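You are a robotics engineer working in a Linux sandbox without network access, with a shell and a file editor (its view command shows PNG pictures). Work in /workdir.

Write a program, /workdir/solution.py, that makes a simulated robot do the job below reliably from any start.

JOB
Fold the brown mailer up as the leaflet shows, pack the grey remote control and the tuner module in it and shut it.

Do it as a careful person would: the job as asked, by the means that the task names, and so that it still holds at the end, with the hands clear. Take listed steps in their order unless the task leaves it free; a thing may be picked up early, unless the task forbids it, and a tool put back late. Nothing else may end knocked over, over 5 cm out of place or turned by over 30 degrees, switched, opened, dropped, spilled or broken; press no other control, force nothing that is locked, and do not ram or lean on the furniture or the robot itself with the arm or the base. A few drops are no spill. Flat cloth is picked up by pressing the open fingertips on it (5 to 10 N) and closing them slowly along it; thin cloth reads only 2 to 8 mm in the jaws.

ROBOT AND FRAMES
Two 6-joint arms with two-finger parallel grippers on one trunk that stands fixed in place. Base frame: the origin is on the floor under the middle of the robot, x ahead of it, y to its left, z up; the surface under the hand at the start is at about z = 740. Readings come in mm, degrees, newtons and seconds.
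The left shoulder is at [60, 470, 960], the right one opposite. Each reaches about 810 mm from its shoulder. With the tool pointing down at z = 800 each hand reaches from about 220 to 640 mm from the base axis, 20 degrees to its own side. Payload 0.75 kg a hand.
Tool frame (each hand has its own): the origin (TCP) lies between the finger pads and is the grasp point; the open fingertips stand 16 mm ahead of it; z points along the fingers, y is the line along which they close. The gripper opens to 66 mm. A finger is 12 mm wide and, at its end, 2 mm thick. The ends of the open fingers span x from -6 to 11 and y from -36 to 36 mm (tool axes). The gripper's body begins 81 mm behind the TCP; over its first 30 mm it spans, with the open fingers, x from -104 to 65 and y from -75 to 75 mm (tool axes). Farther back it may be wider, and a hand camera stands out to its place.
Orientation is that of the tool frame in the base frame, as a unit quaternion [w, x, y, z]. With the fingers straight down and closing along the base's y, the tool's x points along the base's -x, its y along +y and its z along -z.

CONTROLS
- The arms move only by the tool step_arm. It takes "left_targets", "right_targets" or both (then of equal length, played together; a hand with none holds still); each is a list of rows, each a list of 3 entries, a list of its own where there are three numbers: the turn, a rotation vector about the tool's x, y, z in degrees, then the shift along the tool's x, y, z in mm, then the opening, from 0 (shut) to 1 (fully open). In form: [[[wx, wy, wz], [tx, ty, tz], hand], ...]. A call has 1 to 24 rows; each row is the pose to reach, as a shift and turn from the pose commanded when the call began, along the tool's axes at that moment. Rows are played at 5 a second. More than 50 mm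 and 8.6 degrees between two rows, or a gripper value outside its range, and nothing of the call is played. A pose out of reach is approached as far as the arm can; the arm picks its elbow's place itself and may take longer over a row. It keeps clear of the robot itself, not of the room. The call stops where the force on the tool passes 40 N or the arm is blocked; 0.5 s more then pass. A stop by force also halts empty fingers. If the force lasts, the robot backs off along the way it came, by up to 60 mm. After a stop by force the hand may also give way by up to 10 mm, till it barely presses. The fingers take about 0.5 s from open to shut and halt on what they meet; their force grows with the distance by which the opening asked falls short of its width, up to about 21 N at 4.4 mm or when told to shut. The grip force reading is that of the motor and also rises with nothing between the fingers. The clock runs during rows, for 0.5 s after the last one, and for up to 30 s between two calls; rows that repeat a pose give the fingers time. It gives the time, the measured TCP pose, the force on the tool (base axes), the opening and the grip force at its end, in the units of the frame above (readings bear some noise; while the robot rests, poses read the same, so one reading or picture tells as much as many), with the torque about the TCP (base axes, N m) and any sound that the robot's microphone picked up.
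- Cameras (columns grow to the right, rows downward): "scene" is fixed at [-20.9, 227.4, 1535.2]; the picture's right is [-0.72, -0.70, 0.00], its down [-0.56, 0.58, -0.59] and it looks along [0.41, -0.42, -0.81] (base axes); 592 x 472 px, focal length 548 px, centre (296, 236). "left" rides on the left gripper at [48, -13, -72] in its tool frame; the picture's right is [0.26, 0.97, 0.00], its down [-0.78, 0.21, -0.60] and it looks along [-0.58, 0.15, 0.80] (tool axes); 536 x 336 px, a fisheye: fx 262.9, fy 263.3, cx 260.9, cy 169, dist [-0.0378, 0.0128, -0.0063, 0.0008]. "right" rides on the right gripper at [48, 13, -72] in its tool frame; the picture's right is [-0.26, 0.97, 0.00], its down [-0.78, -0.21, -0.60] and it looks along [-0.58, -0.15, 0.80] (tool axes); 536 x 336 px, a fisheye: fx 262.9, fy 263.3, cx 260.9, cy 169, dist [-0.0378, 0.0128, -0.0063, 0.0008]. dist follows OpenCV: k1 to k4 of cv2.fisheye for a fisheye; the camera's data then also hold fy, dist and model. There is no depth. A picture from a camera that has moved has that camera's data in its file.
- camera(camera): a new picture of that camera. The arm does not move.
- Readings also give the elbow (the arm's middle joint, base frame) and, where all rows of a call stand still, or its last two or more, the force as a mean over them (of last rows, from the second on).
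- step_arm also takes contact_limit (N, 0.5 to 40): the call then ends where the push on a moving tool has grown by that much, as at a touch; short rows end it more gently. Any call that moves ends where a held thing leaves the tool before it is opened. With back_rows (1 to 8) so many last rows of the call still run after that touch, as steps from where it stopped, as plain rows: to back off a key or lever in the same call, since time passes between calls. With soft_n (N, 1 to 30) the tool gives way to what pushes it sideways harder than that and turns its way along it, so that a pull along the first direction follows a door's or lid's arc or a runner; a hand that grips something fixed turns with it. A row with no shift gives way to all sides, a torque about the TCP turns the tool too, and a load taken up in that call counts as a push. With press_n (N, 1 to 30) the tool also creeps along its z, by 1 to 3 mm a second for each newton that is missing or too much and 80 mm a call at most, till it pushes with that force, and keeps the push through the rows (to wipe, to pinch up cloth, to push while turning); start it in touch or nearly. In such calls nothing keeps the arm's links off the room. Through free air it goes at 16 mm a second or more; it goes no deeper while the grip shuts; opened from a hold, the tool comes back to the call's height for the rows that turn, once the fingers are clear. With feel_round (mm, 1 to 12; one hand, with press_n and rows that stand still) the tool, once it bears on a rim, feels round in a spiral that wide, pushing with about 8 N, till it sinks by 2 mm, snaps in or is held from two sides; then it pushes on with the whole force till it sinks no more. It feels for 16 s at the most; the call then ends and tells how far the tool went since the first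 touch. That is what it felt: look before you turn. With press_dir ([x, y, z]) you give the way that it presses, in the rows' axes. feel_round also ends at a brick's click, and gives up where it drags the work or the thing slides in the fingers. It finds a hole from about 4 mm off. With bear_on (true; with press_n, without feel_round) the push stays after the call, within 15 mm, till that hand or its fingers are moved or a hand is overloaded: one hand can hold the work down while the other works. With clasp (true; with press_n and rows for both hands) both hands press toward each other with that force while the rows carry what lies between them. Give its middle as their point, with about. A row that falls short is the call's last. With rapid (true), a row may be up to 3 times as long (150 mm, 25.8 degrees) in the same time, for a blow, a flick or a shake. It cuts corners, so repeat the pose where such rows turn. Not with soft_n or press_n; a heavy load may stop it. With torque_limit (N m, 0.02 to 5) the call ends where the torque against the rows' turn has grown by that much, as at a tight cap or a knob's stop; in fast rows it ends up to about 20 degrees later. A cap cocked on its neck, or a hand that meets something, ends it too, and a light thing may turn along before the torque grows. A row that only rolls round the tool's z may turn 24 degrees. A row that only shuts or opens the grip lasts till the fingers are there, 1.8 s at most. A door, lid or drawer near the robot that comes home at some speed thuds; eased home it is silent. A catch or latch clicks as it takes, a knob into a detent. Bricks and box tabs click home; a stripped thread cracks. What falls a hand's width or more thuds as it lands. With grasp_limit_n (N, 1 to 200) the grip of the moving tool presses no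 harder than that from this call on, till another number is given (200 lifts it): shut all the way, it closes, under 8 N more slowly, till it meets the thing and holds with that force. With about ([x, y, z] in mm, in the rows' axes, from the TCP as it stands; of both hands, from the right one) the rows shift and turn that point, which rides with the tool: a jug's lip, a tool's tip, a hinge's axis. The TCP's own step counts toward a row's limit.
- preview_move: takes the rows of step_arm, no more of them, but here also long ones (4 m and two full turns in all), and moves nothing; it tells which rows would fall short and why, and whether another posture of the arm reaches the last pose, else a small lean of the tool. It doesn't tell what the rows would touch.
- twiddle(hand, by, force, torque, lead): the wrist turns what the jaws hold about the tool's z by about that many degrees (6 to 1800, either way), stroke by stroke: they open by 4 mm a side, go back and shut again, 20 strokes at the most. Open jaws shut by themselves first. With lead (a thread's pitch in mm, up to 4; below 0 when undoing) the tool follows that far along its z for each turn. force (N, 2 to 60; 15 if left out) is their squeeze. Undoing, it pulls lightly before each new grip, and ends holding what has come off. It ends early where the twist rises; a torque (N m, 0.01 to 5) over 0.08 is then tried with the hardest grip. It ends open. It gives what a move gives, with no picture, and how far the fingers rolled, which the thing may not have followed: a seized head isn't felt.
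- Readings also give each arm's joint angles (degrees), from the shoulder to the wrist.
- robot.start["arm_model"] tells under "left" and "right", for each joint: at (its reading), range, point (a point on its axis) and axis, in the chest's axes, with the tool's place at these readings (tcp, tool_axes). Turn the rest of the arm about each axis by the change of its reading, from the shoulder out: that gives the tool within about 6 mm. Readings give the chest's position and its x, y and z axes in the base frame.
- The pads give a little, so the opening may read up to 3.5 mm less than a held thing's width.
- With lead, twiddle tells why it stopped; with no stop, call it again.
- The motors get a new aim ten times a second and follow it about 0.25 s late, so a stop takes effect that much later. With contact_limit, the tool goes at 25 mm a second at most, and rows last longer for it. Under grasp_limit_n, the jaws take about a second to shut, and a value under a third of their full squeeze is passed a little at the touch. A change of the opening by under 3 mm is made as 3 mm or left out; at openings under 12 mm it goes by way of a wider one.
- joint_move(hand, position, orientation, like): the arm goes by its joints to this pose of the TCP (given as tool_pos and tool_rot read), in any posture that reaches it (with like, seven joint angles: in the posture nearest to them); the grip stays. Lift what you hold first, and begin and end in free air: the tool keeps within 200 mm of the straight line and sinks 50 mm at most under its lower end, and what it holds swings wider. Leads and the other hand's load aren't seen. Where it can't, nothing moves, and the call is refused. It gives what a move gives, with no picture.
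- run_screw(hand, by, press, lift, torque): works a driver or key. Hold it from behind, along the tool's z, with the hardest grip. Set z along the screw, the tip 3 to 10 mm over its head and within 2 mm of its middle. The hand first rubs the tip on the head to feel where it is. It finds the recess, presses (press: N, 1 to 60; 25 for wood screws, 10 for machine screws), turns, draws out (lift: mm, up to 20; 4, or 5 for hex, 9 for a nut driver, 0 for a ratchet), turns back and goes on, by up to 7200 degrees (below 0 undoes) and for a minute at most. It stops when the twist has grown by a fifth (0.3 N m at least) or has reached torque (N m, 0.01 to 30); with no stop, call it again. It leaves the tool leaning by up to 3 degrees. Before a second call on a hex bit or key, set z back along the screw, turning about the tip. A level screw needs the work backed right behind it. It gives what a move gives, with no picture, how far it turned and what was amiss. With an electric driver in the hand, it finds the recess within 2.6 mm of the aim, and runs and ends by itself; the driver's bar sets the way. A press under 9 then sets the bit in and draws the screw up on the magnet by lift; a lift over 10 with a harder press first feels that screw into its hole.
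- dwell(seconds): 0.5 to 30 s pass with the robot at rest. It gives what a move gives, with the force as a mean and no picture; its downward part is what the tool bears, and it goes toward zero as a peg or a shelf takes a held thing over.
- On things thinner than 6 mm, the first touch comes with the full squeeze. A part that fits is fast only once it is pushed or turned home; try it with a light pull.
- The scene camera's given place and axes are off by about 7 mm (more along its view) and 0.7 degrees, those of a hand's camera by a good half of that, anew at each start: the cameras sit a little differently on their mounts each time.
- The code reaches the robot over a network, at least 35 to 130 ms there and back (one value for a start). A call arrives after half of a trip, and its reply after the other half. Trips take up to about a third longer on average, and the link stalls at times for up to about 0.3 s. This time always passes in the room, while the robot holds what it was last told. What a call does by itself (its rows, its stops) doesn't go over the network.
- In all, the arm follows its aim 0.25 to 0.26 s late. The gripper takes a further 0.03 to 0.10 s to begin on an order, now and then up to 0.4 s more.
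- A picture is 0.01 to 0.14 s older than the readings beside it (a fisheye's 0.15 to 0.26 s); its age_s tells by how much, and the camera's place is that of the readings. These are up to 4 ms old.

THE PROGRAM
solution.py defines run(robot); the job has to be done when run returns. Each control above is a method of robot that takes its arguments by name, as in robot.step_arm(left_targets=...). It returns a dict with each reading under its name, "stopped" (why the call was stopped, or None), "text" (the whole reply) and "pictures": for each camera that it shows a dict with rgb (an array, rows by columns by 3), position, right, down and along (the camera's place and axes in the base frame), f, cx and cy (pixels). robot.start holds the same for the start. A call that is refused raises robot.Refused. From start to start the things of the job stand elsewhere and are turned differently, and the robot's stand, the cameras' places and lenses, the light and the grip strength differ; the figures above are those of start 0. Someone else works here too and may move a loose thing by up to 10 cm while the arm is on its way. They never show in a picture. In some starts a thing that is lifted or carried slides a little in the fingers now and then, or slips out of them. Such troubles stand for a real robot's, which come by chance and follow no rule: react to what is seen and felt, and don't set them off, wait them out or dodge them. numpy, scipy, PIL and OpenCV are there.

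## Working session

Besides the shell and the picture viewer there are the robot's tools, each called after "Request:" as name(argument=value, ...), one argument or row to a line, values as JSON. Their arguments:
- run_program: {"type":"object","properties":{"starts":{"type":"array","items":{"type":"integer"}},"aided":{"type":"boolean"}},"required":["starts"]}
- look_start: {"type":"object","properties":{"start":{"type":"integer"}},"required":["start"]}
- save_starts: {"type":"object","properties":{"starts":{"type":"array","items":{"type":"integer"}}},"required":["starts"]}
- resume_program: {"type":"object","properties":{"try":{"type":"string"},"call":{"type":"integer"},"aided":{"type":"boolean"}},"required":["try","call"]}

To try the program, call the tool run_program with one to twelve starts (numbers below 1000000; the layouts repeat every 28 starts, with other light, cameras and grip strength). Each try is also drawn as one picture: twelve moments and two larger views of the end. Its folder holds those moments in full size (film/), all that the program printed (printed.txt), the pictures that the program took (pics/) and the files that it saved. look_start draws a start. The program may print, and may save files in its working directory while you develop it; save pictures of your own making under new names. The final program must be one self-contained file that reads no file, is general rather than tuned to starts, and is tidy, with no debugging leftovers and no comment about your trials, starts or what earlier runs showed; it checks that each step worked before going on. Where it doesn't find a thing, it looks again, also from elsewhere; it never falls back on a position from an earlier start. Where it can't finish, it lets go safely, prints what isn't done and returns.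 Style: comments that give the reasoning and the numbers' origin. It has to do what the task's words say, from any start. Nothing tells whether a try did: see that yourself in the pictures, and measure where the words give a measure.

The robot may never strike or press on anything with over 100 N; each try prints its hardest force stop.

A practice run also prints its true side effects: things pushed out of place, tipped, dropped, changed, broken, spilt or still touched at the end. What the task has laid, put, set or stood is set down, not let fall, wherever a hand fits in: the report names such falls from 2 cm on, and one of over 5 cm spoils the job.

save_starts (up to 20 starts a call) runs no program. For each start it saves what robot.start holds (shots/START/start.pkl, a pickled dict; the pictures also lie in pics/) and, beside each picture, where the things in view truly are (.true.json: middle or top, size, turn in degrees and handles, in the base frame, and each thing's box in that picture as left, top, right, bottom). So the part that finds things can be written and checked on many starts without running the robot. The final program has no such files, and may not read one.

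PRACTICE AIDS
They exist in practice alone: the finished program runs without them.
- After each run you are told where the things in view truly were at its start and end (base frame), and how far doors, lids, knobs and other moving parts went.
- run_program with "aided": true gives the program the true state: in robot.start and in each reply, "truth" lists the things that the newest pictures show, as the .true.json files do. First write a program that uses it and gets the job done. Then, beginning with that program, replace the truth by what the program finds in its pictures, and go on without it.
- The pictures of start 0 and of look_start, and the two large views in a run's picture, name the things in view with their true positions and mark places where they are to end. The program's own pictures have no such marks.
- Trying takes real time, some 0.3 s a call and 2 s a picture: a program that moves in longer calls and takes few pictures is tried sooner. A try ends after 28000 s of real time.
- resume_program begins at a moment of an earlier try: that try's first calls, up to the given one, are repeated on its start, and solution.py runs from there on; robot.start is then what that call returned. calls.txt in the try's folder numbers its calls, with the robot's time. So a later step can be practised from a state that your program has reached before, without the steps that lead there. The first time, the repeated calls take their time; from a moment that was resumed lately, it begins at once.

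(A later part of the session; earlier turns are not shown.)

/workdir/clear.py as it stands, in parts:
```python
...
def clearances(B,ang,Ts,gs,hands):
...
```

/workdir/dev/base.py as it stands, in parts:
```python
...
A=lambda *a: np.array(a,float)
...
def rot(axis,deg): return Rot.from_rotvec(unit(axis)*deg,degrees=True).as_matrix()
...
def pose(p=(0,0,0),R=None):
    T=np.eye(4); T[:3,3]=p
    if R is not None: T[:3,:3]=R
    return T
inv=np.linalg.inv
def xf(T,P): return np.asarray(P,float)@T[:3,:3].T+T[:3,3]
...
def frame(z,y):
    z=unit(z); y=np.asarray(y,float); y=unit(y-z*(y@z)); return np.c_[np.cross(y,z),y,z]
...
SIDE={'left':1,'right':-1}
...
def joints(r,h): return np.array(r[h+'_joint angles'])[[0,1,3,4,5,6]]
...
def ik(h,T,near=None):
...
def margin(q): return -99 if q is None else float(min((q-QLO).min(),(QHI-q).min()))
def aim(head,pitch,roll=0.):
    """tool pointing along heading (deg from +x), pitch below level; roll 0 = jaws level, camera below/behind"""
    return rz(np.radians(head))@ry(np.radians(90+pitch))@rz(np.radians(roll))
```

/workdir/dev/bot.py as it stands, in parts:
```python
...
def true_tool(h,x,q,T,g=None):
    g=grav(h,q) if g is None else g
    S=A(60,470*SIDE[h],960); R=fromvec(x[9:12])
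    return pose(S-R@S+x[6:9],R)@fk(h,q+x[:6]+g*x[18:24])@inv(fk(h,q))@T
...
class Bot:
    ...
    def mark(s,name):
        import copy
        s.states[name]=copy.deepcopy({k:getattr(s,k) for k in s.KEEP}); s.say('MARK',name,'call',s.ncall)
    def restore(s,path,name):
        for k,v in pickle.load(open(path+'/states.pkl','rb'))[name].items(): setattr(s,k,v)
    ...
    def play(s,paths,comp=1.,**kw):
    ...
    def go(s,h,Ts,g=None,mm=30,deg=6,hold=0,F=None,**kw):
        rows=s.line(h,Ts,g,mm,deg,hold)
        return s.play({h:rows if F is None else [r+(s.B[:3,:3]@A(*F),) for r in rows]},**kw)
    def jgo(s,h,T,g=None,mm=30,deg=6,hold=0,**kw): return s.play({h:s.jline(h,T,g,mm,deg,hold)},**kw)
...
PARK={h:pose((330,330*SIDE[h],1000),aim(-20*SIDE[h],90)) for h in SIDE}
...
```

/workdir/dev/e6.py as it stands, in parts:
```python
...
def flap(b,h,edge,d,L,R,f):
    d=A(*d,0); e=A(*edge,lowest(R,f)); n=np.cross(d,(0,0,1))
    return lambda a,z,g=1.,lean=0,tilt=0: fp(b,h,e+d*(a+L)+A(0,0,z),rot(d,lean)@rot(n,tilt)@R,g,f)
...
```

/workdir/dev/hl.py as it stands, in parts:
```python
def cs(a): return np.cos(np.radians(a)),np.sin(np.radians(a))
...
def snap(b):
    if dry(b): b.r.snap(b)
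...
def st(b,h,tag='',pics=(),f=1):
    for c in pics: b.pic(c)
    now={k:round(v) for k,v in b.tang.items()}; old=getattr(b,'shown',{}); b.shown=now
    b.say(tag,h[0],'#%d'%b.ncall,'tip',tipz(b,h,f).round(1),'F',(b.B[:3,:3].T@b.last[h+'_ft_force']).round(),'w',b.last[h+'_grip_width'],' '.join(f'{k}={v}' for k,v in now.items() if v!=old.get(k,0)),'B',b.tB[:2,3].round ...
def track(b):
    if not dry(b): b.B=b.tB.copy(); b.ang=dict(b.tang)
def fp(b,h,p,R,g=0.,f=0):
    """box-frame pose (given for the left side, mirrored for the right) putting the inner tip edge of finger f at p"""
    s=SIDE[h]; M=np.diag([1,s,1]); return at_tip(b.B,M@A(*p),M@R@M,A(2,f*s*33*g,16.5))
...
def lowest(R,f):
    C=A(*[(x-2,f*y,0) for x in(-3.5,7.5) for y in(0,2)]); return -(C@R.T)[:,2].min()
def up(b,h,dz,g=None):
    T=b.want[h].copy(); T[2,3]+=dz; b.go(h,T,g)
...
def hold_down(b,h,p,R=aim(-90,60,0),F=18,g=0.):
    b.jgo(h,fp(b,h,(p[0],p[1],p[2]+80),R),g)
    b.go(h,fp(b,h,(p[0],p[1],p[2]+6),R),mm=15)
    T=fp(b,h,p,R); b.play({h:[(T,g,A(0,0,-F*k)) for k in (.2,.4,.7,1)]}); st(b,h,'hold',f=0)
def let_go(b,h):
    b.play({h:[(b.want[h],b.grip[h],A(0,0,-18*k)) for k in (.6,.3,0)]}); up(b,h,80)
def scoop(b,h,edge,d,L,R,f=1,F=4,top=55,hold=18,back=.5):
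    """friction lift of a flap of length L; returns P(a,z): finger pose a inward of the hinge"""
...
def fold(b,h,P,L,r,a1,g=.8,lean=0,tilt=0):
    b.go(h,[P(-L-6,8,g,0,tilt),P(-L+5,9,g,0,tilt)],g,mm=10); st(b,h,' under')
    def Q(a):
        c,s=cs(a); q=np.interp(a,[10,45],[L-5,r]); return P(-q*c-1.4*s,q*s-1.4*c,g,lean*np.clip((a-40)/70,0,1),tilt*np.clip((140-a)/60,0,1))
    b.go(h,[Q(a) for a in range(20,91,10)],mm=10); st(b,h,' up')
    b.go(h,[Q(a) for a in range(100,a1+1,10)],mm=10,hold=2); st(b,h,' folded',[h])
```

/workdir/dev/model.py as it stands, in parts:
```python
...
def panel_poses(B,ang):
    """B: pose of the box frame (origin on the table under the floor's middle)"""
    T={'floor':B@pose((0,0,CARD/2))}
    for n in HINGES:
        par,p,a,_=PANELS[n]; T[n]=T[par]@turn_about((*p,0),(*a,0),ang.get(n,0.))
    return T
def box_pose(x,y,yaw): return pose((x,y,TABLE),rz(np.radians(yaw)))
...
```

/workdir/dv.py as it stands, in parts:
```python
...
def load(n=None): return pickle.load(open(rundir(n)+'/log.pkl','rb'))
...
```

```bash
cd /workdir; cat dev/e6.py; echo ------; cat dev/e7.py; echo -----; cat dry.py clear.py mk.sh rs.sh dv.py; cat dev/fit0.py
```

```text
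def front_wall(b):
    R=aim(-90,60,180); hold_down(b,'left',(40,-15,4),R); h='right'
    P=scoop(b,h,(-117.5,25),(1,0),61,aim(0,82,90),f=-1,F=12)
    let_go(b,'left'); track(b); hold_down(b,'left',(35,55,4),R)
    P=flap(b,h,(-117.5,45),(1,0),61,aim(0,82,90),-1)
    fold(b,h,P,61,48,160,.5,-25,3); b.ang['front']=81
    b.go(h,[P(20,50,.5,-25),P(-10,75,.5,-25),P(-10,120,.5,-25)]); st(b,h,'front',[h])
    b.jgo(h,PARK[h]); let_go(b,'left')
def flap(b,h,edge,d,L,R,f):
    d=A(*d,0); e=A(*edge,lowest(R,f)); n=np.cross(d,(0,0,1))
    return lambda a,z,g=1.,lean=0,tilt=0: fp(b,h,e+d*(a+L)+A(0,0,z),rot(d,lean)@rot(n,tilt)@R,g,f)
def back_ear(b):
    track(b); h='left'; b.jgo(h,fp(b,h,(85,150,100),aim(-90,80,-90)))
    hold_down(b,'right',(30,45,4),aim(-90,60,180))
    P=scoop(b,h,(82,143),(0,-1),53,aim(-90,80,-90),F=5)
    fold(b,h,P,53,42,160,tilt=15); b.ang['bearL']=81
    b.go(h,[P(10,45,.8),P(-10,70,.8)]); st(b,h,'ear',[h]); let_go(b,'right'); b.jgo('right',PARK['right'])
def back_wall(b):
    h='left'; u,v=35,30
    def G(a,lean):
        c,s=cs(a); return fp(b,h,(56.4+u*c-v*s,90,1.4+u*s+v*c),aim(0,90-lean,180))
    track(b); T=G(0,-10); T[2,3]+=50; b.jgo(h,T,.4)
    for k in range(3):
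        track(b); a0=b.ang.get('back',0); a1=min(a0+52,95); l0=min(-10+(a0>0)*a0*.2,35-(a1-a0)+7) if k else -10
        b.go(h,G(a0,l0),.4,mm=15,hold=1); b.go(h,G(a0,l0),0.,hold=3); st(b,h,'pinch',f=0)
        b.ang['back']=(a0+a1)/2
        b.go(h,[G(a,l0+a-a0) for a in np.linspace(a0,a1,10)[1:]],hold=2); st(b,h,f'swing {a1}',[h],f=0)
        if k<2: b.ang['back']=.58*(a1-12); b.go(h,b.want[h],.4,hold=2); st(b,h,' open',[h],f=0)
    b.ang['back']=90; snap(b)
    b.play({h:[(b.want[h],0.,A(0,0,-10*k)) for k in (.3,.6,1)]}); st(b,h,'press',[h,'right','scene'],f=0)
def main(b):
    b.restore('/workdir/runs/008_start10','cal')
    front_wall(b); b.mark('front'); back_ear(b); b.mark('ear'); back_wall(b); b.mark('back')
------
def fine(b,h,tag,R,f=-1,F=4,D=0,steps=range(6,25,2),edge=(-117.5,30),d=(1,0),L=61):
    track(b)
    d=A(*d,0); e=A(*edge,lowest(R,f)); P=lambda a,z,g=1.: fp(b,h,e+d*(a+L)+A(0,0,z),R,g,f); ff=force(b,h,d*F*.7); dn=A(0,0,-D)
    b.jgo(h,P(-L-5,30),1.); b.go(h,P(-L-5,5),mm=15); b.go(h,[P(-L-5,-.5),P(-L-1,-.5)],mm=2,F=(0,0,-D))
    b.play({h:[(P(-L+2,-.5),0.,ff*k+dn) for k in(.5,1)]},grasp_limit_n=F); st(b,h,tag,f=f); out=[]; a0=0
    for a1 in steps:
        b.play({h:[(P(-L*cs(a)[0]+2,L*cs(a)[1]),0.,ff+dn*max(0,1-a/3)) for a in np.linspace(a0,a1,min(a1-a0,4)+1)[1:]]}); a0=a1
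        out.append(f"{b.tang.get('front',0):.1f}/{tipz(b,h,f)[2]:.1f}/{b.last[h+'_grasp_force']}")
        if not dry(b) and tipz(b,h,f)@d-(e@d)>L*(1-cs(a1)[0])+14: break
    b.say('   ',*out)
    T=P(-L-12,L*cs(a1)[1]+5); b.play({h:[(b.want[h],1.),(blend(b.want[h],T,.5),1.),(T,1.)]},grasp_limit_n=200); b.pic(h); b.say('   rest',b.tang.get('front'))
def main(b):
    b.restore('/workdir/runs/008_start10','cal')
    hold_down(b,'left',(40,-10,4),aim(-90,60,180),F=15); h='right'
    fine(b,h,'A',aim(0,82,90))
    fine(b,h,'B',aim(0,82,90))
    fine(b,h,'fast',aim(0,82,90),steps=(11,13,15,17))
    fine(b,h,'C',aim(0,80,90),D=12)
    fine(b,h,'D',rot((1,0,0),-15)@aim(0,80,90),D=12)
-----
"""Kinematic stand-in for the robot: checks row limits and joint limits of a script before a real try."""
from dv import *
import runpy
CHECK=os.environ.get('CHECK','1')=='1'; SNAPS=[]
class Refused(Exception): pass
class Fake:
    Refused=Refused
    def __init__(s,start):
        s.start=start; s.r=dict(start); s.T={h:read_pose(start,h) for h in SIDE}; s.q={h:joints(start,h) for h in SIDE}; s.n=0
    def step_arm(s,left_targets=None,right_targets=None,**k):
        s.n+=1
        for h,rows in(('left',left_targets),('right',right_targets)):
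            if rows is None: continue
            assert len(rows)<=24; prev=np.eye(4)
            for i,(w,t,g) in enumerate(rows):
                D=pose(t,fromvec(w)); E=inv(prev)@D; prev=D
                assert np.linalg.norm(E[:3,3])<=50 and np.linalg.norm(rotvec(E[:3,:3]))<=8.6,(s.n,h,i,E[:3,3],rotvec(E[:3,:3]))
                q=ik(h,s.T[h]@D,s.q[h]); assert margin(q)>0,('limit',s.n,h,i,q); assert abs(q-s.q[h]).max()<60,('jump',s.n,h,q,s.q[h]); s.q[h]=q
            s.T[h]=T=s.T[h]@D; x=Rot.from_matrix(T[:3,:3]).as_quat()
            s.r=dict(s.r); s.r[h+'_tool_pos']=T[:3,3].tolist(); s.r[h+'_tool_rot']=x[[3,0,1,2]].tolist(); s.r[h+'_joint angles']=np.insert(s.q[h],2,0).tolist(); s.r[h+'_grip_width']=66*g
        return s.r
    def check(s,b,plan):
        if not CHECK: return
        n=len(next(iter(plan.values()))); worst={}
        for i in sorted(set(list(range(0,n,2))+[n-1])):
            Ts=dict(b.want); gs=dict(b.grip)
            for h in plan: Ts[h]=plan[h][i][2]; gs[h]=plan[h][i][1]
            for k,v in clearances(b.B,b.ang,Ts,gs,list(plan)).items():
                if v<worst.get(k,(1e9,))[0]: worst[k]=(v,i)
        bad=[f'{a}/{c}:{v:.0f}@{i}' for (a,c),(v,i) in worst.items() if v<(15 if a=='l' else 8)]
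        m=min(margin(e[3]) for p in plan.values() for e in p)
        import inspect; fr=[f'{f.function}:{f.lineno}' for f in inspect.stack() if f.function not in('check','play','go','jgo','run','<module>')][:2]
        if bad or m<12: print(b.ncall,fr,n,' '.join(bad),f'margin {m:.0f}' if m<12 else '')
    def snap(s,b): SNAPS.extend(render(b.B,b.ang,b.want,b.grip))
    def camera(s,camera): return dict(stopped=None,text='',pictures=s.start['pictures'],truth=s.start.get('truth'))
    def dwell(s,seconds): return s.r
if __name__=='__main__':
    st=pickle.load(open(f'shots/{sys.argv[1]}/start_t.pkl','rb')); os.makedirs('/tmp/dry',exist_ok=True); os.chdir('/tmp/dry')
    
    if len(sys.argv)>2: st=dict(pickle.load(open(rundir(int(sys.argv[2]))+"/states.pkl","rb"))[sys.argv[3]]["last"],pictures=st["pictures"],text="")
    f=Fake(st)
    try: runpy.run_path('/workdir/solution.py')['run'](f); print('dry ok',f.n,'calls')
    except Exception as e:
        import traceback; print([f"{x.name}:{x.lineno}" for x in traceback.extract_tb(e.__traceback__)][2:],repr(e))
    finally:
        if SNAPS: mosaic(SNAPS,'/workdir/v/b.png',3,1)
"""Rough gripper shape and clearances, for dry runs and overlays."""
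def _box(x,y,z,step=6.):
    ax=[np.linspace(a,b,max(2,int((b-a)/step)+1)) for a,b in(x,y,z)]; G=np.stack(np.meshgrid(*ax,indexing='ij'),-1); m=np.zeros(G.shape[:3],bool)
    m[[0,-1]]=True; m[:,[0,-1]]=True; m[:,:,[0,-1]]=True; return G[m]
def _finger(z0,z1):
    out=[]
    for z in np.arange(z0,z1,-3.):
        yi=np.interp(-z,[-16.5,50,74],[0,7,9]); yo=np.interp(-z,[-16.5,18,50,74],[2,20,31,40]); xa=np.interp(-z,[-16.5,50],[-3.5,-27]); xb=np.interp(-z,[-16.5,50],[7.5,28])
        out.append(_box((xa,xb),(yi,yo),(z,z+.01),4.))
    return np.concatenate(out)
FTIP,FROOT=_finger(16.5,-25),_finger(-25,-82)
BODY=np.concatenate([_box((-36,28),(-52,52),(-108,-76)),_box((-104,-36),(-21,21),(-128,-84)),_box((-28,28),(-32,32),(-225,-108),9)])
def shape(h,g):
    cam=_box((30,65),(-13*SIDE[h]-17,-13*SIDE[h]+17),(-100,-70))
    fs=lambda F:np.concatenate([(F+[0,33*g,0])*[1,s,1] for s in(1,-1)])
    return {'tip':fs(FTIP),'root':fs(FROOT),'body':np.concatenate([BODY,cam])}
def poly_dist(P,poly):
    poly=np.array(poly,float); a=poly; e=np.roll(poly,-1,0)-a; d=P[:,None,:2]-a; t=np.clip((d*e).sum(-1)/(e*e).sum(-1),0,1)
    r=np.linalg.norm(d-t[...,None]*e,axis=-1).min(1)
    cr=((a[:,1]>P[:,None,1])!=((a+e)[:,1]>P[:,None,1]))&(d[...,0]<e[:,0]*d[...,1]/np.where(e[:,1]==0,1e-9,e[:,1]))
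    return np.hypot(np.where(cr.sum(1)%2,0,r),P[:,2])-1.4
def clearances(B,ang,Ts,gs,hands):
    from scipy.spatial import cKDTree
    T=panel_poses(B,ang); out={}; W={h:{k:xf(Ts[h],v) for k,v in shape(h,gs[h]).items()} for h in SIDE}
    for h in hands:
        for k,P in W[h].items():
            if k=='tip': continue
            out[h[0]+k,'table']=P[:,2].min()-740; out[h[0]+k,'deck']=np.hypot(np.maximum(P[:,0]-185,0),np.maximum(P[:,2]-833,0)).min()
            for n in PANELS:
                Q=xf(inv(T[n]),P); Q=Q[abs(Q[:,2])<15]
                if len(Q): out[h[0]+k,n]=poly_dist(Q,PANELS[n][3]).min()
    al={h:np.concatenate(list(W[h].values())) for h in SIDE}
    out['l','r']=cKDTree(al['left']).query(al['right'][::2],distance_upper_bound=60)[0].min()
    return out
def draw_shape(im,pic,C,T,h,g,scale=1):
    for k,P in shape(h,g).items():
        for u in project(pic,C,xf(T,P[::3])): cv2.circle(im,tuple(((u+.5)*scale).astype(int)),0,{'tip':(0,0,255),'root':(0,255,0),'body':(255,255,0)}[k],1)
def render(B,ang,Ts,gs,views=((200,25),(270,10),(180,85)),size=420,k=1.0,at=(0,0,70)):
    ims=[]; T=panel_poses(B,ang)
    for az,el in views:
        R=aim(az+180,el,0); R=np.c_[-R[:,1],R[:,0],R[:,2]]; c=xf(B,at); im=np.full((size,size,3),255,np.uint8); it=[]
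        pr=lambda P:((P-c)@R)
        for n in PANELS:
            P=np.array(PANELS[n][3],float); Q=pr(xf(T[n],np.c_[P,0*P[:,0]])); it.append((Q[:,2].mean(),Q))
        for d,Q in sorted(it,key=lambda a:-a[0]): u=(Q[:,:2]*k+size/2).astype(np.int32); cv2.fillPoly(im,[u],(150,200,230)); cv2.polylines(im,[u],True,(40,70,120),1,cv2.LINE_AA)
        for h in SIDE:
            for kk,P in shape(h,gs[h]).items():
                for u in (pr(xf(Ts[h],P[::2]))[:,:2]*k+size/2).astype(int): cv2.circle(im,tuple(u),0,(200,0,0) if h=='left' else (0,0,200),1)
        ims.append(im)
    return ims
#!/bin/bash
cd /workdir; cat dev/base.py dev/model.py dev/fit0.py dev/bot.py $(for f in "$@"; do echo dev/$f.py; done) > solution.py
#!/bin/bash
cd /workdir; d=$(ls -d runs/* | tail -1); echo $d; cut -c1-${1:-240} $d/say.txt
import glob,sys,os,json
exec(open('/workdir/dev/base.py').read()); exec(open('/workdir/dev/model.py').read())
from tools import mosaic
def rundir(n=None):
    ds=sorted(glob.glob('/workdir/runs/*')); return ds[-1] if n is None else [d for d in ds if os.path.basename(d).startswith('%03d_'%n)][0]
def load(n=None): return pickle.load(open(rundir(n)+'/log.pkl','rb'))
exec(open('/workdir/dev/fit0.py').read())
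exec(open('/workdir/dev/bot.py').read())
def sheet(n=None,cam=None,idx=None,crop=None,scale=1,cols=3,over=False,out='/workdir/v/a.png',calls=None):
    ims=[]
    P=[e for e in load(n) if e['kind']=='pic' and (cam is None or e['cam'] in cam) and (calls is None or e['ncall'] in calls)]
    for e in (P if idx is None else [P[i] for i in idx]):
        h=e['cam']; pic=e['r']['pictures'][h]; im=np.clip(pic['rgb'][...,::-1].astype(float)**.8*3.2,0,255).astype(np.uint8)
        if h=='scene' and crop is None: im=im[68:404,28:564]
        if over and h!='scene': im=overlay(pic,e['tool'][h]@mount(h,e['x'][h]),e['B'],e['tang'],im=im.copy())
        if crop: im=im[crop[1]:crop[3],crop[0]:crop[2]]
        im=cv2.resize(im,None,fx=scale,fy=scale,interpolation=cv2.INTER_CUBIC if scale>1 else cv2.INTER_AREA); cv2.putText(im,f"{e['ncall']}{h[0]}",(3,14),0,.5,(0,255,255),1); ims.append(im)
    mosaic(ims,out,cols,1)
exec(open('/workdir/clear.py').read())
from scipy.ndimage import map_coordinates
def flat_outline(step=4.):
    polys={n:np.array(PANELS[n][3],np.float32) for n in PANELS}; P=[];N=[]
    for n,poly in polys.items():
        sg=np.sign(cv2.contourArea(poly,True))
        for a,b in zip(poly,np.roll(poly,-1,0)):
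            L=np.linalg.norm(b-a)
            if L<3: continue
            t=(b-a)/L; nn=sg*A(t[1],-t[0]); k=max(1,int(L/step))
            for i in range(k):
                p=a+(b-a)*(i+.5)/k
                if all(cv2.pointPolygonTest(o,tuple(map(float,p+nn*d)),True)<-1 for o in polys.values() for d in(2,5)): P.append(p);N.append(nn)
    return np.array(P,float),np.array(N)
OUT,OUTN=flat_outline()
def brownness(rgb):
    f=cv2.GaussianBlur(rgb.astype(np.float32),(0,0),.7)
    return (f[...,0]-f[...,1])+0.0*(f[...,1]-f[...,2])
def flat_matches(pic,C,B,rad,mask=None):
    rgb=pic['rgb'].astype(np.float32); H,W=rgb.shape[:2]
    P=xf(B,np.c_[OUT,np.full(len(OUT),CARD)]); Tn=np.c_[-OUTN[:,1],OUTN[:,0],0*OUTN[:,0]]@B[:3,:3].T; Nn=np.c_[OUTN,0*OUTN[:,0]]@B[:3,:3].T
    uv=project(pic,C,P); t=project(pic,C,P+Tn)-uv; o=project(pic,C,P+Nn)-uv
    n=np.c_[t[:,1],-t[:,0]]; n/=np.linalg.norm(n,axis=1,keepdims=True); n*=np.sign((n*o).sum(1))[:,None]
    ok=(uv[:,0]>3)&(uv[:,0]<W-4)&(uv[:,1]>3)&(uv[:,1]<H-4)&(((P-C[:3,3])@C[:3,2])>10)
    s=np.arange(-rad-4,rad+4.01,.5); Q=uv[:,None]+n[:,None]*s[None,:,None]
    S=np.stack([map_coordinates(rgb[...,c],[Q[...,1],Q[...,0]],order=1,mode='nearest') for c in range(3)],-1)
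    R=S[...,0]; card=(S[...,0]-S[...,1]>0.06*S[...,0])&(S[...,1]-S[...,2]>.08*S[...,0])&(R>70)
    g=R[:,6:-10]-R[:,10:-6]; sc=g*card[:,2:-14]*(~card[:,13:-3]|(R[:,12:-4]<.6*R[:,2:-14]))
    if mask is not None:
        m=map_coordinates(mask.astype(np.uint8),[Q[...,1],Q[...,0]],order=0,cval=1)>0; sc=sc*~m[:,8:-8]
    k=np.argmax(sc*np.exp(-(s[8:-8]/rad)**2),1); i=np.arange(len(k)); ok&=sc[i,k]>15
    k=np.clip(k,1,g.shape[1]-2); den=g[i,k-1]-2*g[i,k]+g[i,k+1]; sub=np.clip(np.where(den<0,.5*(g[i,k-1]-g[i,k+1])/np.minimum(den,-1e-6),0),-1,1)
    d=s[8:-8][k]+.5*sub
    return P[ok],(uv+n*d[:,None])[ok],n[ok]
def finger_mask(rgb):
    d=(cv2.GaussianBlur(rgb,(0,0),1).max(-1)<62).astype(np.uint8); d=cv2.morphologyEx(d,cv2.MORPH_OPEN,np.ones((7,7),np.uint8))
    return cv2.dilate(d,np.ones((9,9),np.uint8))>0
def fit_cam(pic,B,C0=None,rads=(40,30,20,12,8,5,3,3)):
    C0=cam_pose(pic) if C0 is None else C0; x=np.zeros(6); mask=finger_mask(pic['rgb'])
    mk=lambda x:C0@pose(x[:3],fromvec(x[3:]))
    for rad in rads:
        P,uv,n=flat_matches(pic,mk(x),B,rad,mask)
        f=lambda x:np.r_[((project(pic,mk(x),P)-uv)*n).sum(1),x[:3]/20*rad/3,x[3:]/6*rad/3]
        r=least_squares(f,x,loss='cauchy',f_scale=rad/5); x=r.x
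    e=r.fun[:-6]; sd=np.sqrt(np.diag(inv(r.jac.T@r.jac)))*.5
    return mk(x),len(e),np.median(abs(e)),sd
```

View /workdir/start0/pics/000_scene.png

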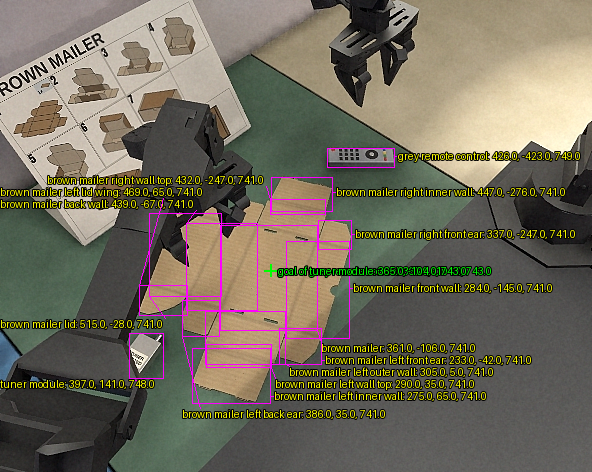

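```bash
cd /workdir; cat > /tmp/k.py <<'E'
import sys; sys.path.insert(0,'/workdir')
from dv import *
np.set_printoptions(suppress=True,linewidth=200,precision=1)
for n in (18,):
  for e in load(n):
    if e['kind']!='move': continue
    r=e['r']; h='left'; q=joints(r,h)
    T=e['want'][h]; x=e['x'][h]; R=T
    for _ in range(4):
        qq=ik(h,R); R=R@inv(true_tool(h,x,qq,R))@T
    qq=ik(h,R)
    print(e['ncall'],{k:round(v) for k,v in e['tang'].items() if abs(v)>1},'dq',qq-q,'F',np.array(r[h+'_ft_force']),'T',np.round(np.array(r[h+'_torque'])*100))
E
python3 /tmp/k.py | tail -22; python3 - <<'E'
import json
t=json.load(open('/workdir/shots/10/pics/000_scene.true.json'))
T=t['things'] if isinstance(t,dict) else t
for x in T:
    if x['name'] in('brown mailer lid','brown mailer','brown mailer right inner wall','brown mailer front wall') or 'mailer' not in x['name']: print(x)
E
```

```text
71 {} dq [ 0.2  0.1 -0.2 -0.5 -0.4 -0.4] F [-7.8  7.2  7.4] T [ 8. -9. 11.]
72 {} dq [ 0.6 -0.   0.  -0.9 -0.9 -0.2] F [-8.4 15.8  9.5] T [71.  8. -8.]
73 {'bearL': 5} dq [ 0.9 -1.2 -0.1 -1.3 -0.1  1. ] F [ 2.3  7.  -4.6] T [  9. -32. -12.]
74 {'bearL': 23} dq [ 1.3 -1.  -0.6 -1.4 -0.3  0.4] F [-0.4  7.8 -3. ] T [ 8. -6.  3.]
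75 {'bearL': 47} dq [ 1.  -0.5 -0.1 -0.5 -1.  -0.8] F [-8.7 14.4  8.6] T [30. 10. 13.]
76 {'bearL': 19} dq [ 0.2 -0.7 -0.4 -0.4  0.1  0.1] F [ 7.7 -8.4 -3.2] T [11. 10. -2.]
77 {'bearL': 19} dq [ 0.2 -0.7 -0.2 -0.6 -0.   0.3] F [ 8.8 -7.5 -3.7] T [11.  7. -9.]
79 {'bearL': 19} dq [-0.2 -0.2 -0.2 -0.8 -0.2  0.2] F [-5.7  4.1  2.3] T [-10. -12.  11.]
80 {'bearL': 89} dq [ 0.2 -0.1 -0.5 -0.9 -0.1  0.6] F [-6.1  6.4  3. ] T [-11. -11.  14.]
81 {'bearL': 166} dq [ 0.1 -0.4  0.3  0.1 -0.5  0. ] F [-6.9  8.9  2.5] T [13. 12.  2.]
83 {'bearL': 87} dq [ 0.1 -0.7 -0.2 -0.4 -0.2  0.2] F [ 6.  -6.7 -3.8] T [-10. -17.   1.]
85 {'bearL': 87} dq [ 0.1 -0.5  0.4 -0.1 -0.3 -0.1] F [-7.7  8.4  0.1] T [-15. -13.   0.]
86 {'bearL': 87} dq [ 0.2 -0.5  0.3 -0.4 -0.4  0.2] F [-10.1   9.7   1.4] T [-13. -10.   2.]
87 {'bearL': 87} dq [ 0.1 -0.  -0.2 -0.3  0.1 -0.2] F [ 1.8 -1.5  2. ] T [ 9. 15. -3.]
88 {'bearL': 90} dq [ 0.1 -0.5  0.1 -0.3 -0.2  0.2] F [-7.3  5.2  2.4] T [ -4. -17.   2.]
90 {'back': 12, 'bearL': 90} dq [ 0.8 -1.2 -0.  -0.   0.2 -0.7] F [11.6 -9.3 -7.6] T [ 0. 20. 15.]
92 {'back': 25, 'bearL': 89} dq [ 1.8 -0.7 -0.  -0.2  0.3 -1. ] F [11.4 -6.5 -5.7] T [ 2. 12. 27.]
94 {'back': 39, 'bearL': 88} dq [ 2.6  0.6  0.4  0.5 -0.1 -0.8] F [ 8.3 -3.3  7.6] T [ 2.  0. 22.]
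96 {'back': 40, 'bearL': 88} dq [ 2.5  0.6  0.3  0.9 -0.1 -1.1] F [ 8.8 -1.3  6.1] T [ 3. -7. 24.]
97 {'back': 42, 'bearL': 88} dq [ 2.6  0.8  0.2 -1.   0.1 -0.7] F [ 7.9  2.  17. ] T [  6. -43. -12.]
101 {'back': 42, 'bearL': 88} dq [ 2.6  0.9  0.2 -1.2  0.1 -0.7] F [ 7.1  1.4 16.9] T [  4. -37. -17.]
102 {'back': 42, 'bearL': 88} dq [ 2.6  0.9  0.2 -1.3  0.1 -0.7] F [ 7.4  2.  17.7] T [  4. -34. -15.]
{'name': 'brown mailer', 'centre': [372.0, -4.0, 741.0], 'size': [186.0, 113.0, 3.0], 'yaw': -90.0, 'tilt': 0, 'foot_top_z': [740.0, 743.0], 'box': [242, 228, 347, 321]}
{'name': 'grey remote control', 'centre': [371.0, -353.0, 749.0], 'size': [42.0, 132.0, 17.0], 'yaw': 87.0, 'tilt': 0, 'foot_top_z': [740.0, 757.0], 'box': [319, 143, 387, 169]}
{'name': 'tuner module', 'centre': [395.0, 300.0, 748.0], 'size': [40.0, 80.0, 17.0], 'yaw': 51.0, 'tilt': 0, 'foot_top_z': [740.0, 757.0], 'box': [174, 391, 227, 456]}
{'name': 'brown mailer right inner wall', 'centre': [373.0, -195.0, 741.0], 'handles': [[373.0, -217.0, 741.0]], 'moves': 'turns', 'axis': [-1.0, -0.01, 0.0], 'pivot': [373.0, -165.0, 741.0], 'now': 0.0, 'shut_open': [90.0, 0.0], 'box': [297, 188, 361, 217]}
{'name': 'brown mailer front wall', 'centre': [285.0, -4.0, 741.0], 'moves': 'turns', 'axis': [-0.01, 1.0, 0.0], 'pivot': [315.0, -4.0, 741.0], 'now': 0.0, 'shut_open': [90.0, 0.0], 'box': [315, 243, 382, 331]}
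```

```bash
cd /workdir; for r in runs/01[5-9]* runs/020*; do echo $r; cut -c1-170 $r/say.txt | head -24; done | head -120
```

```text
runs/015_start10

runs/016_start10
hold l #45 tip [32.2 44.9  6.1] F [-4.  4. 18.] w 0.0  B [373.  -5.] 0
scoop r #48 tip [-123.8   39.6    0.6] F [ -6. -10.   6.] w 66.1  B [373.  -5.] 0
 shut r #49 tip [-115.7   40.2    0.3] F [-11.  -7.   6.] w 61.6  B [374.  -5.] 1
 10 3.5 r #50 tip [-113.7   41.4    4.3] F [-4.  3. -6.] w 61.3 front=4 B [375.  -5.] 2
 24 0.0 r #51 tip [-81.2  50.1  23.3] F [-0.  1. -5.] w 45.6 front=0 B [376.  -5.] 2
 45 0.1 r #52 tip [-50.9  49.2  46.3] F [-1.  0. -4.] w 9.2  B [376.  -5.] 2
 free r #53 tip [-100.5   38.    30.2] F [-1.  1.  2.] w 39.5  B [376.  -5.] 2
 folded r #56 tip [-13.4  40.   16.7] F [-4. -5.  3.] w 39.5  B [376.  -5.] 2
front r #58 tip [-69.2  41.1 114.7] F [ 1. -0. -5.] w 39.5  B [376.  -5.] 2
MARK front call 61
hold r #65 tip [-7.6 48.6  6.2] F [-1.  0. 19.] w 0.0  B [376.  -5.] 2
scoop l #68 tip [ 81.2 147.6   0.2] F [-7.  8.  6.] w 66.1  B [376.  -5.] 2
 shut l #69 tip [ 81.9 143.6  -0.1] F [-6. 13.  9.] w 62.7  B [376.  -5.] 2
 10 3.7 l #70 tip [ 82.6 143.3   3.3] F [ 0.  8. -3.] w 62.4 bearL=4 B [376.  -5.] 1
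 24 2.9 l #71 tip [ 84.2 140.6  13.3] F [ 2.  6. -5.] w 62.2 bearL=15 B [377.  -6.] 1
 45 4.1 l #72 tip [ 85.3 128.5  35.4] F [-2. 10.  4.] w 62.4 bearL=42 B [377.  -6.] 1
 free l #73 tip [ 86.4 136.1  24.6] F [-3.  6.  2.] w 53.8 bearL=27 B [377.  -6.] 1
 folded l #75 tip [80.8 52.6 13.1] F [-8.  9.  3.] w 53.2 bearL=17 B [377.  -6.] 1
ear l #77 tip [ 79.2 103.2  60.9] F [ 9. -9. -3.] w 53.2  B [377.  -6.] 1
MARK ear call 77
pinch l #82 tip [90.5 91.5 28.1] F [-5.  5.  2.] w 0.0  B [377.  -6.] 1
swing 30 l #84 tip [68.9 89.5 37.1] F [  9. -11.  -4.] w 0.0  B [377.  -6.] 1
swing 60 l #86 tip [44.7 89.8 40.5] F [ 5. -9. -4.] w 0.0  B [377.  -6.] 1
swing 90 l #88 tip [25.1 90.3 30.8] F [ 4. -7. -4.] w 0.0  B [377.  -6.] 1
runs/017_start10
hold l #45 tip [31.5 45.7  5.7] F [-2.  2. 25.] w 0.0  B [373.  -5.] 0
scoop 4 True r #48 tip [-125.1   39.2    0.6] F [-6. -8.  6.] w 66.1  B [373.  -5.] 0
 shut r #49 tip [-118.9   39.4    0.4] F [-13.  -8.   6.] w 61.6  B [373.  -5.] 1
 4 3.2 r #50 tip [-116.8   40.9    1. ] F [-8. -0. -4.] w 61.0  B [375.  -5.] 2
 8 2.8 r #51 tip [-116.4   41.5    2.5] F [-7.  3. -6.] w 61.0 front=2 B [375.  -5.] 2
 12 3.1 r #52 tip [-116.    41.7    6.1] F [-5.  5. -5.] w 61.3 front=5 B [375.  -5.] 2
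 16 3.4 r #53 tip [-115.5   41.6    9.7] F [-6.  5. -8.] w 61.3 front=9 B [375.  -5.] 2
 20 0.0 r #54 tip [-83.7  50.9  20.6] F [-0.  1. -4.] w 49.0 front=0 B [376.  -5.] 2
 off r #56 tip [-130.3   40.7   17.2] F [ 4.  9. -4.] w 66.1  B [376.  -5.] 2
scoop 8 True r #59 tip [-123.1   39.7    0.4] F [-5. -9.  5.] w 66.1  B [376.  -5.] 2
 shut r #60 tip [-119.3   38.7    0.7] F [-19.  -5.  16.] w 60.8  B [376.  -5.] 2
 4 7.1 r #61 tip [-118.8   38.7    0.7] F [-14.   2.  -4.] w 60.5  B [377.  -5.] 2
 8 7.9 r #62 tip [-119.    38.8    1.8] F [-14.   2.  -6.] w 60.5 front=2 B [377.  -5.] 2
 12 7.1 r #63 tip [-119.    38.9    6.3] F [-14.   3.  -6.] w 60.5 front=6 B [377.  -5.] 2
 16 7.4 r #64 tip [-118.3   38.9   10.5] F [-12.   4.  -7.] w 60.2 front=10 B [377.  -5.] 2
 20 6.7 r #65 tip [-117.5   39.    14.1] F [-16.   1.  -6.] w 60.2 front=13 B [377.  -5.] 2
 24 6.8 r #66 tip [-116.8   39.    18.5] F [-12.   4.  -6.] w 60.5 front=18 B [377.  -5.] 2
 28 7.3 r #67 tip [-115.7   38.8   21.3] F [-15.   1.  -5.] w 60.2 front=20 B [377.  -5.] 2
 32 7.2 r #68 tip [-112.9   38.9   28. ] F [-15.   1.  -2.] w 60.5 front=27 B [377.  -5.] 2
 off r #70 tip [-130.7   40.    29.7] F [ 5.  8. -4.] w 66.1 front=7 B [376.  -5.] 2
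scoop 4 True r #74 tip [ -0.7 226.8  -0.2] F [-5. -7.  6.] w 66.1  B [376.  -5.] 2
 shut r #75 tip [ -1.2 219.6  -0.1] F [ -6. -12.   7.] w 60.8  B [376.  -4.] 2
 4 3.6 r #76 tip [ -1.2 219.5   0.7] F [ 3. -6. -7.] w 60.8 outerR=1 B [376.  -4.] 2
 8 4.4 r #77 tip [ -1.5 219.2   5.3] F [ 2. -8. -5.] w 60.5 outerR=2 B [376.  -4.] 2
runs/018_start10
hold l #45 tip [31.3 49.9  4.6] F [-4.  4. 20.] w 0.0  B [372.  -4.] 0
scoop r #48 tip [-124.5   44.8    0.3] F [-5. -8.  6.] w 66.1  B [372.  -4.] 0
 shut r #49 tip [-111.9   46.6    0.4] F [-18.  -8.   8.] w 58.8  B [376.  -4.] 2
 16 6.7 r #50 tip [-111.2   46.6    9.9] F [-10.   7.  -7.] w 56.0 front=9 B [376.  -4.] 2
 36 0.0 r #51 tip [-57.8  61.4  32.6] F [-1.  0. -5.] w 25.8 front=0 B [376.  -4.] 2
 54 13.1 r #52 tip [-40.4  58.7  46.6] F [-1. -0. -4.] w 0.0  B [376.  -4.] 2
 off r #55 tip [-126.4   44.9   53.3] F [ 5.  9. -4.] w 66.1  B [376.  -4.] 2
 under r #56 tip [-77.8  46.9  13.9] F [-3. -8.  2.] w 33.0  B [376.  -4.] 2
 up r #57 tip [-24.7  49.1  49. ] F [ 6.  7. -4.] w 33.0  B [376.  -4.] 2
 folded r #59 tip [21.3 47.3 20.5] F [-5. -5.  4.] w 33.0  B [376.  -4.] 2
front r #61 tip [-34.5  47.3 120.2] F [-0.  1. -4.] w 33.0  B [376.  -4.] 2
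MARK front call 64
hold r #68 tip [-8.1 48.8  5.9] F [-1. -0. 22.] w 0.0  B [376.  -4.] 2
scoop l #71 tip [ 80.7 146.7   0.1] F [-8.  7.  7.] w 66.1  B [376.  -4.] 2
 shut l #72 tip [ 81.2 144.7  -0.1] F [-8. 16. 10.] w 64.1  B [376.  -4.] 2
 16 4.4 l #73 tip [ 81.6 144.2   4.6] F [ 3.  7. -5.] w 63.3 bearL=5 B [377.  -4.] 2
 36 4.3 l #74 tip [ 81.6 140.3  20.5] F [-0.  8. -3.] w 63.3 bearL=23 B [377.  -4.] 2
 54 3.8 l #75 tip [ 82.3 128.2  38.5] F [-8. 15.  9.] w 63.3 bearL=47 B [377.  -4.] 2
 off l #78 tip [ 79.9 152.   42.5] F [ 9. -8. -4.] w 66.1 bearL=19 B [377.  -4.] 2
 under l #79 tip [ 77.9 136.7   6.8] F [-6.  4.  2.] w 52.9  B [377.  -4.] 2
 up l #80 tip [80.3 94.2 39.4] F [-6.  7.  3.] w 53.2 bearL=89 B [377.  -4.] 2
 folded l #82 tip [81.5 53.3 13.4] F [-7.  9.  2.] w 53.2 bearL=166 B [377.  -4.] 2
ear l #84 tip [ 79.5 103.2  62.6] F [ 6. -7. -4.] w 52.9 bearL=87 B [377.  -4.] 2
MARK ear call 84
runs/019_start10
hold l #45 tip [ 39.2 -14.9   5.2] F [ 0. -2. 23.] w 0.0  B [372.  -4.] 0
scoop r #48 tip [-125.4   24.6    0.3] F [-4. -5.  8.] w 66.1  B [372.  -4.] 0
STOP stopped in row 3 (left hand): the force on the tool passed its limit at 40 N (the readings are from after the stop); the commanded pose is now the measured one
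 shut r #49 tip [-112.9   21.8    1. ] F [-3.  1.  0.] w 41.7 bearR=1 B [378.  -2.] 1
runs/020_start10
hold l #45 tip [ 39.5 -10.3   5.2] F [-3.  3. 20.] w 0.0  B [372.  -4.] 0
A r #49 tip [-120.2   29.4    0.3] F [-12.  -8.   6.] w 61.9  B [372.  -4.] 0
STOP stopped in row 2 (left hand): the force on the tool passed its limit at 40 N (the readings are from after the stop); the commanded pose is now the measured one
    0.1/1.1/0.0 0.7/3.4/3.4 1.1/4.8/4.0 2.5/7.8/3.8 3.5/10.0/4.4 4.1/11.6/4.4 4.7/13.7/4.1 5.5/16.3/3.8 5.8/17.7/3.4 5.8/19.6/4.0
   rest 0.3
B r #65 tip [-119.8   29.4    0.5] F [-11.  -6.   5.] w 61.3  B [377.  -2.] 1
    0.3/0.9/4.0 0.3/2.4/4.3 0.5/4.4/3.6 1.3/6.5/3.9 1.7/7.5/4.1 2.7/10.0/4.4 2.8/11.0/4.0 3.8/13.4/3.9 4.0/14.8/4.3 4.6/17.2/3.2
   rest 0.6
fast r #81 tip [-119.7   29.9    0.4] F [-13. -10.   8.] w 60.2  B [377.  -3.] 1
    0.5/3.9/5.1 0.7/6.4/4.0 1.6/8.4/4.0 2.2/9.8/4.3
   rest 1.1
C r #91 tip [-126.1   31.3    0.3] F [-13. -11.  23.] w 60.2 front=1 B [377.  -4.] 1
    1.0/1.1/4.0 1.0/2.4/4.1 1.0/3.2/4.6 1.7/5.7/4.6 2.4/7.4/3.9 3.1/9.4/4.7 3.6/11.0/4.3 4.2/13.1/4.6 5.2/15.8/4.2 5.2/17.0/4.7
   rest 0.5
D r #107 tip [-126.    32.7    1.8] F [-13.  -9.  28.] w 61.9 front=0 B [377.  -4.] 1
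    0.4/3.0/3.7 0.4/4.8/4.1 0.4/6.2/3.9 0.9/7.9/3.7 1.8/9.6/3.9 2.6/11.7/3.4 2.9/12.8/3.4 3.8/15.2/3.9 4.0/16.5/4.2 4.6/18.4/3.9
   rest 0.6
```

```bash
cd /workdir; cat > srch.py <<'E'
from dv import *
np.set_printoptions(suppress=True,linewidth=200,precision=0)
def gripT(B,ang,name,p,dirn,flip,off=0.):
    R=frame((*dirn,0),(0,0,flip)); return panel_poses(B,ang)[name]@pose(A(*p,0)-R@A(2,0,16.5),R)
def evalT(h,B,ang,T,g,skip=()):
    q=ik(h,T); Ts={k:PARK[k] for k in SIDE}; Ts[h]=T
    c=clearances(B,ang,Ts,{'left':g,'right':g},[h]); c={k:v for k,v in c.items() if k[0]!='l' and not(k[0][1:]=='root' and k[1] in skip)}
    k=min(c,key=c.get); return margin(q),c[k],k,q
if __name__=='__main__':
  B=box_pose(float(sys.argv[1]),0,0); h='left'
  for ear,wall,sg,extra in(('fearL','front',-1,{}),('bearL','back',1,{'front':85})):
    for e in (50,65,85):
      for lam in (-10,0,15,30,40):
        for flip in (1,-1):
            d=-A(sg*cs_[1],cs_[0]) if (cs_:=(np.cos(np.radians(lam)),np.sin(np.radians(lam)))) else 0
            out=[]
            for th in (0,15,30,45,60,75,90):
                ang={wall:th,ear:e,**extra}; T=gripT(B,ang,ear,(sg*(56.4+26),90+22),d,flip)
                m,c,k,q=evalT(h,B,ang,T,.9 if th==0 else 0,(ear,)); out.append('X' if m<8 else ('.' if c>8 else k[1][0]))
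            if out.count('.')>=4: print(ear,e,lam,flip,''.join(out))
E
python3 srch.py 375
```

```text
fearL 50 15 -1 ....itX
fearL 50 30 1 dX.X...
fearL 50 30 -1 d.....t
fearL 50 40 1 tdX....
fearL 50 40 -1 ddX....
fearL 65 0 1 X....XX
fearL 65 0 -1 ....tXX
fearL 65 15 1 X.....X
fearL 65 15 -1 X....tX
fearL 65 30 1 dX.....
fearL 65 30 -1 XX....t
fearL 65 40 1 dd.....
fearL 65 40 -1 X......
fearL 85 0 1 ....XXX
fearL 85 0 -1 ....XXX
fearL 85 15 1 d....XX
fearL 85 15 -1 .....XX
fearL 85 30 1 dd....X
fearL 85 30 -1 d.....X
fearL 85 40 1 dd....X
fearL 85 40 -1 d.....X
bearL 50 0 -1 ....XXX
bearL 50 15 -1 .....XX
bearL 50 40 -1 X....XX
bearL 65 40 -1 X....Xf
bearL 85 15 1 ....ftt
bearL 85 15 -1 ....fft
bearL 85 30 1 X....ft
bearL 85 30 -1 X....ff
bearL 85 40 1 XX....f
```

```bash
cd /workdir; cat > dev/e8.py <<'E'
def on_panel(b,h,name,p,lam,ang,g=0.,f=0,flip=1):
    """left-side description: pinch pose on an ear, tip at flat point p, leaning lam toward the wall's top edge"""
    c,s=cs(lam); R=frame((-np.sign(p[0])*s,-c,0),(0,0,flip)); T=panel_poses(np.eye(4),ang)[name]
    return fp(b,h,xf(T,(*p,-1.4*abs(f))),T[:3,:3]@R,g,f)
def wall_by_ear(b,h,wall,e,top,kappa):
    sg=1 if wall=='back' else -1; ear=wall[0]+'earL'; X=sg*84; roll=90*sg; f=-sg
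    P=scoop(b,h,(X,143),(0,-1),53,aim(-90,80,roll),f=f,F=4,hold=12)
    G=lambda th,a,v,g,ff,lam=0: on_panel(b,h,ear,(X,90+v),lam,{wall:th,ear:a},g,ff,-f)
    b.go(h,[P(-59,8,.8,0,15),P(-48,9,.8,0,15)],.8,mm=10)
    Q=lambda a:P(-46*cs(a)[0]-1.4*cs(a)[1],46*cs(a)[1]-1.4*cs(a)[0],.8,0,80-max(a,65))
    b.ang[ear[:-1]+LR[h]]=e
    b.go(h,[Q(a) for a in range(20,e+1,5)]+[G(0,e,18,.8,f)],mm=10); st(b,h,' in',f=f)
    b.play({h:[(G(0,e,18,g,f),g) for g in(.6,.4,.2,0,0,0)]},grasp_limit_n=3); st(b,h,f" pinch {b.last[h+'_grasp_force']}",[h],f=0)
    return lambda th:G(th,e,18,0,0,kappa*th)
def swing(b,h,G,wall,steps):
    a0=0
    for a in steps:
        b.ang[wall]=(a0+a)/2; b.go(h,[G(t) for t in np.linspace(a0,a,5)[1:]],hold=1); st(b,h,f" swing {a} {b.last[h+'_grasp_force']}",f=0); a0=a
def front_wall(b):
    h='left'; o='right'; HR=aim(-90,60,180)
    hold_down(b,o,(-25,-20,4),HR,F=12); track(b)
    G=wall_by_ear(b,h,'front',65,60,.8); swing(b,h,G,'front',(20,40,60))
    b.ang['front']=28; b.ang['fearL']=30
    b.go(h,b.want[h],.8,hold=1,grasp_limit_n=200); b.go(h,b.want[h]@pose((0,0,-60))); st(b,h,'open',[h])
    let_go(b,o); track(b); hold_down(b,o,(35,35,4),HR,F=12); track(b); b.mark('lifted')
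    push_front(b,h); let_go(b,o)
def push_front(b,h):
    R=aim(0,80,90); g=0.
    def Q(a,r,lean=0):
        c,s=cs(a); return fp(b,h,(-56.4-r*c-3.4*s,45,1.4+r*s-3.4*c),rot((1,0,0),-15)@aim(0,np.interp(a,[90,150],[80,90]),90))
    T=Q(8,75); T[2,3]+=70; b.jgo(h,T,0.); b.go(h,[Q(8,75),Q(10,56)],mm=10); st(b,h,' under',f=0)
    for a0,a1 in((10,50),(50,90),(90,130),(130,160)):
        b.ang['front']=(a0+a1)/2; b.go(h,[Q(a,np.interp(a,[10,90],[56,48])) for a in range(a0+10,a1+1,10)],mm=10,hold=1); st(b,h,f' push {a1}',f=0)
    b.go(h,[Q(a,48) for a in range(150,69,-20)],mm=15); b.ang['front']=85; up(b,h,60); st(b,h,'front',[h],f=0)
def back_wall(b):
    h='left'; o='right'; HR=aim(-90,60,180)
    track(b); b.jgo(h,fp(b,h,(84,160,120),aim(-90,80,90))); hold_down(b,o,(40,-20,4),HR,F=12); track(b)
    G=wall_by_ear(b,h,'back',90,92,.6)
    let_go(b,o); hold_down(b,o,(-5,20,4),HR,F=12)
    swing(b,h,G,'back',(20,40,60,80,92)); snap(b)
    b.play({h:[(b.want[h],0.,A(0,0,-10*k)) for k in (0,0,0,.3,.6,1)]},grasp_limit_n=200); let_go(b,o); st(b,h,'press',[h,'right','scene'],f=0)
def main(b):
    b.restore('/workdir/runs/008_start10','cal')
    front_wall(b); b.mark('front'); back_wall(b); b.mark('back')
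E
sed -i 's/A(0,0,-18\*k)) for k in (.6,.3,0)/A(0,0,-12*k)) for k in (.6,.3,0)/' dev/hl.py
./mk.sh hl e8; python3 dry.py 10 8 cal
```

```text
56 ['wall_by_ear:375', 'front_wall:388'] 6  margin 10
57 ['wall_by_ear:378', 'front_wall:388'] 13 lroot/fearL:7@12 margin 11
58 ['wall_by_ear:379', 'front_wall:388'] 6 lroot/fearL:6@4 margin 10
60 ['swing:384', 'front_wall:388'] 5 lroot/fearL:3@0 margin 11
61 ['swing:384', 'front_wall:388'] 5 lroot/fearL:2@0 
62 ['swing:384', 'front_wall:388'] 5 lroot/fearL:4@0 
72 ['push_front:397', 'front_wall:392'] 9 lroot/deck:0@6 lbody/deck:0@6 
73 ['push_front:399', 'front_wall:392'] 5 lbody/deck:6@0 
94 ['scoop:358', 'wall_by_ear:373'] 2 l/r:10@0 
97 ['wall_by_ear:375', 'back_wall:404'] 6  margin 6
98 ['wall_by_ear:378', 'back_wall:404'] 18 lroot/bearL:7@17 l/r:1@14 margin 9
99 ['wall_by_ear:379', 'back_wall:404'] 6 lroot/bearL:6@4 l/r:1@0 
101 ['let_go:347', 'back_wall:405'] 3 l/r:12@0 
102 ['up:340', 'let_go:347'] 3 l/r:11@0 
105 ['hold_down:345', 'back_wall:405'] 4 rbody/front:7@0 rbody/fearR:6@0 
106 ['swing:384', 'back_wall:406'] 5 lroot/bearL:4@0 
107 ['swing:384', 'back_wall:406'] 5 lroot/bearL:3@0 
108 ['swing:384', 'back_wall:406'] 5 lroot/bearL:4@0 
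109 ['swing:384', 'back_wall:406'] 5 lroot/bearL:5@0 
110 ['swing:384', 'back_wall:406'] 5 lroot/bearL:7@4 
111 ['back_wall:407', 'main:410'] 6 lroot/bearL:7@0 
112 ['let_go:347', 'back_wall:407'] 3 rbody/front:7@0 rbody/fearR:6@0 
dry ok 66 calls
```

```bash
cd /workdir; python3 - <<'E'
s=open('dev/e8.py').read()
a=s.index('def push_front'); b=s.index('def back_wall')
s=s[:a]+'''def flap(b,h,edge,d,L,R,f):
    d=A(*d,0); e=A(*edge,lowest(R,f)); n=np.cross(d,(0,0,1))
    return lambda a,z,g=1.,lean=0,tilt=0: fp(b,h,e+d*(a+L)+A(0,0,z),rot(d,lean)@rot(n,tilt)@R,g,f)
def push_front(b,h):
    P=flap(b,h,(-117.5,45),(1,0),61,aim(0,82,90),-1); b.jgo(h,P(-67,90,.5),.5)
    fold(b,h,P,61,48,160,.5,-25,3); b.ang['front']=81
    b.go(h,[P(20,50,.5,-25),P(-10,75,.5,-25),P(-10,120,.5,-25)]); st(b,h,'front',[h])
'''+s[b:]
s=s.replace("hold_down(b,o,(35,35,4)","hold_down(b,o,(35,55,4)").replace("(40,-20,4)","(40,45,4)").replace("hold_down(b,o,(-5,20,4),HR","hold_down(b,o,(-15,45,4),aim(-90,75,180)").replace("(-25,-20,4)","(-25,20,4)")
open('dev/e8.py','w').write(s)
E
sed -i "s/if v<(15 if a=='l' else 8)\]/if v<(15 if a=='l' else 8) and not(a[1:]=='root' and 'ear' in c and v>1)]/" dry.py
./mk.sh hl e8; python3 dry.py 10 8 cal
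```

```text
56 ['wall_by_ear:375', 'front_wall:388'] 6  margin 10
57 ['wall_by_ear:378', 'front_wall:388'] 13  margin 11
58 ['wall_by_ear:379', 'front_wall:388'] 6  margin 10
60 ['swing:384', 'front_wall:388'] 5  margin 11
72 ['fold:362', 'push_front:398'] 11 lroot/deck:3@8 lbody/deck:8@8 
74 ['fold:366', 'push_front:398'] 9  margin 11
95 ['wall_by_ear:375', 'back_wall:403'] 6  margin 6
96 ['wall_by_ear:378', 'back_wall:403'] 18  margin 9
dry ok 63 calls
```

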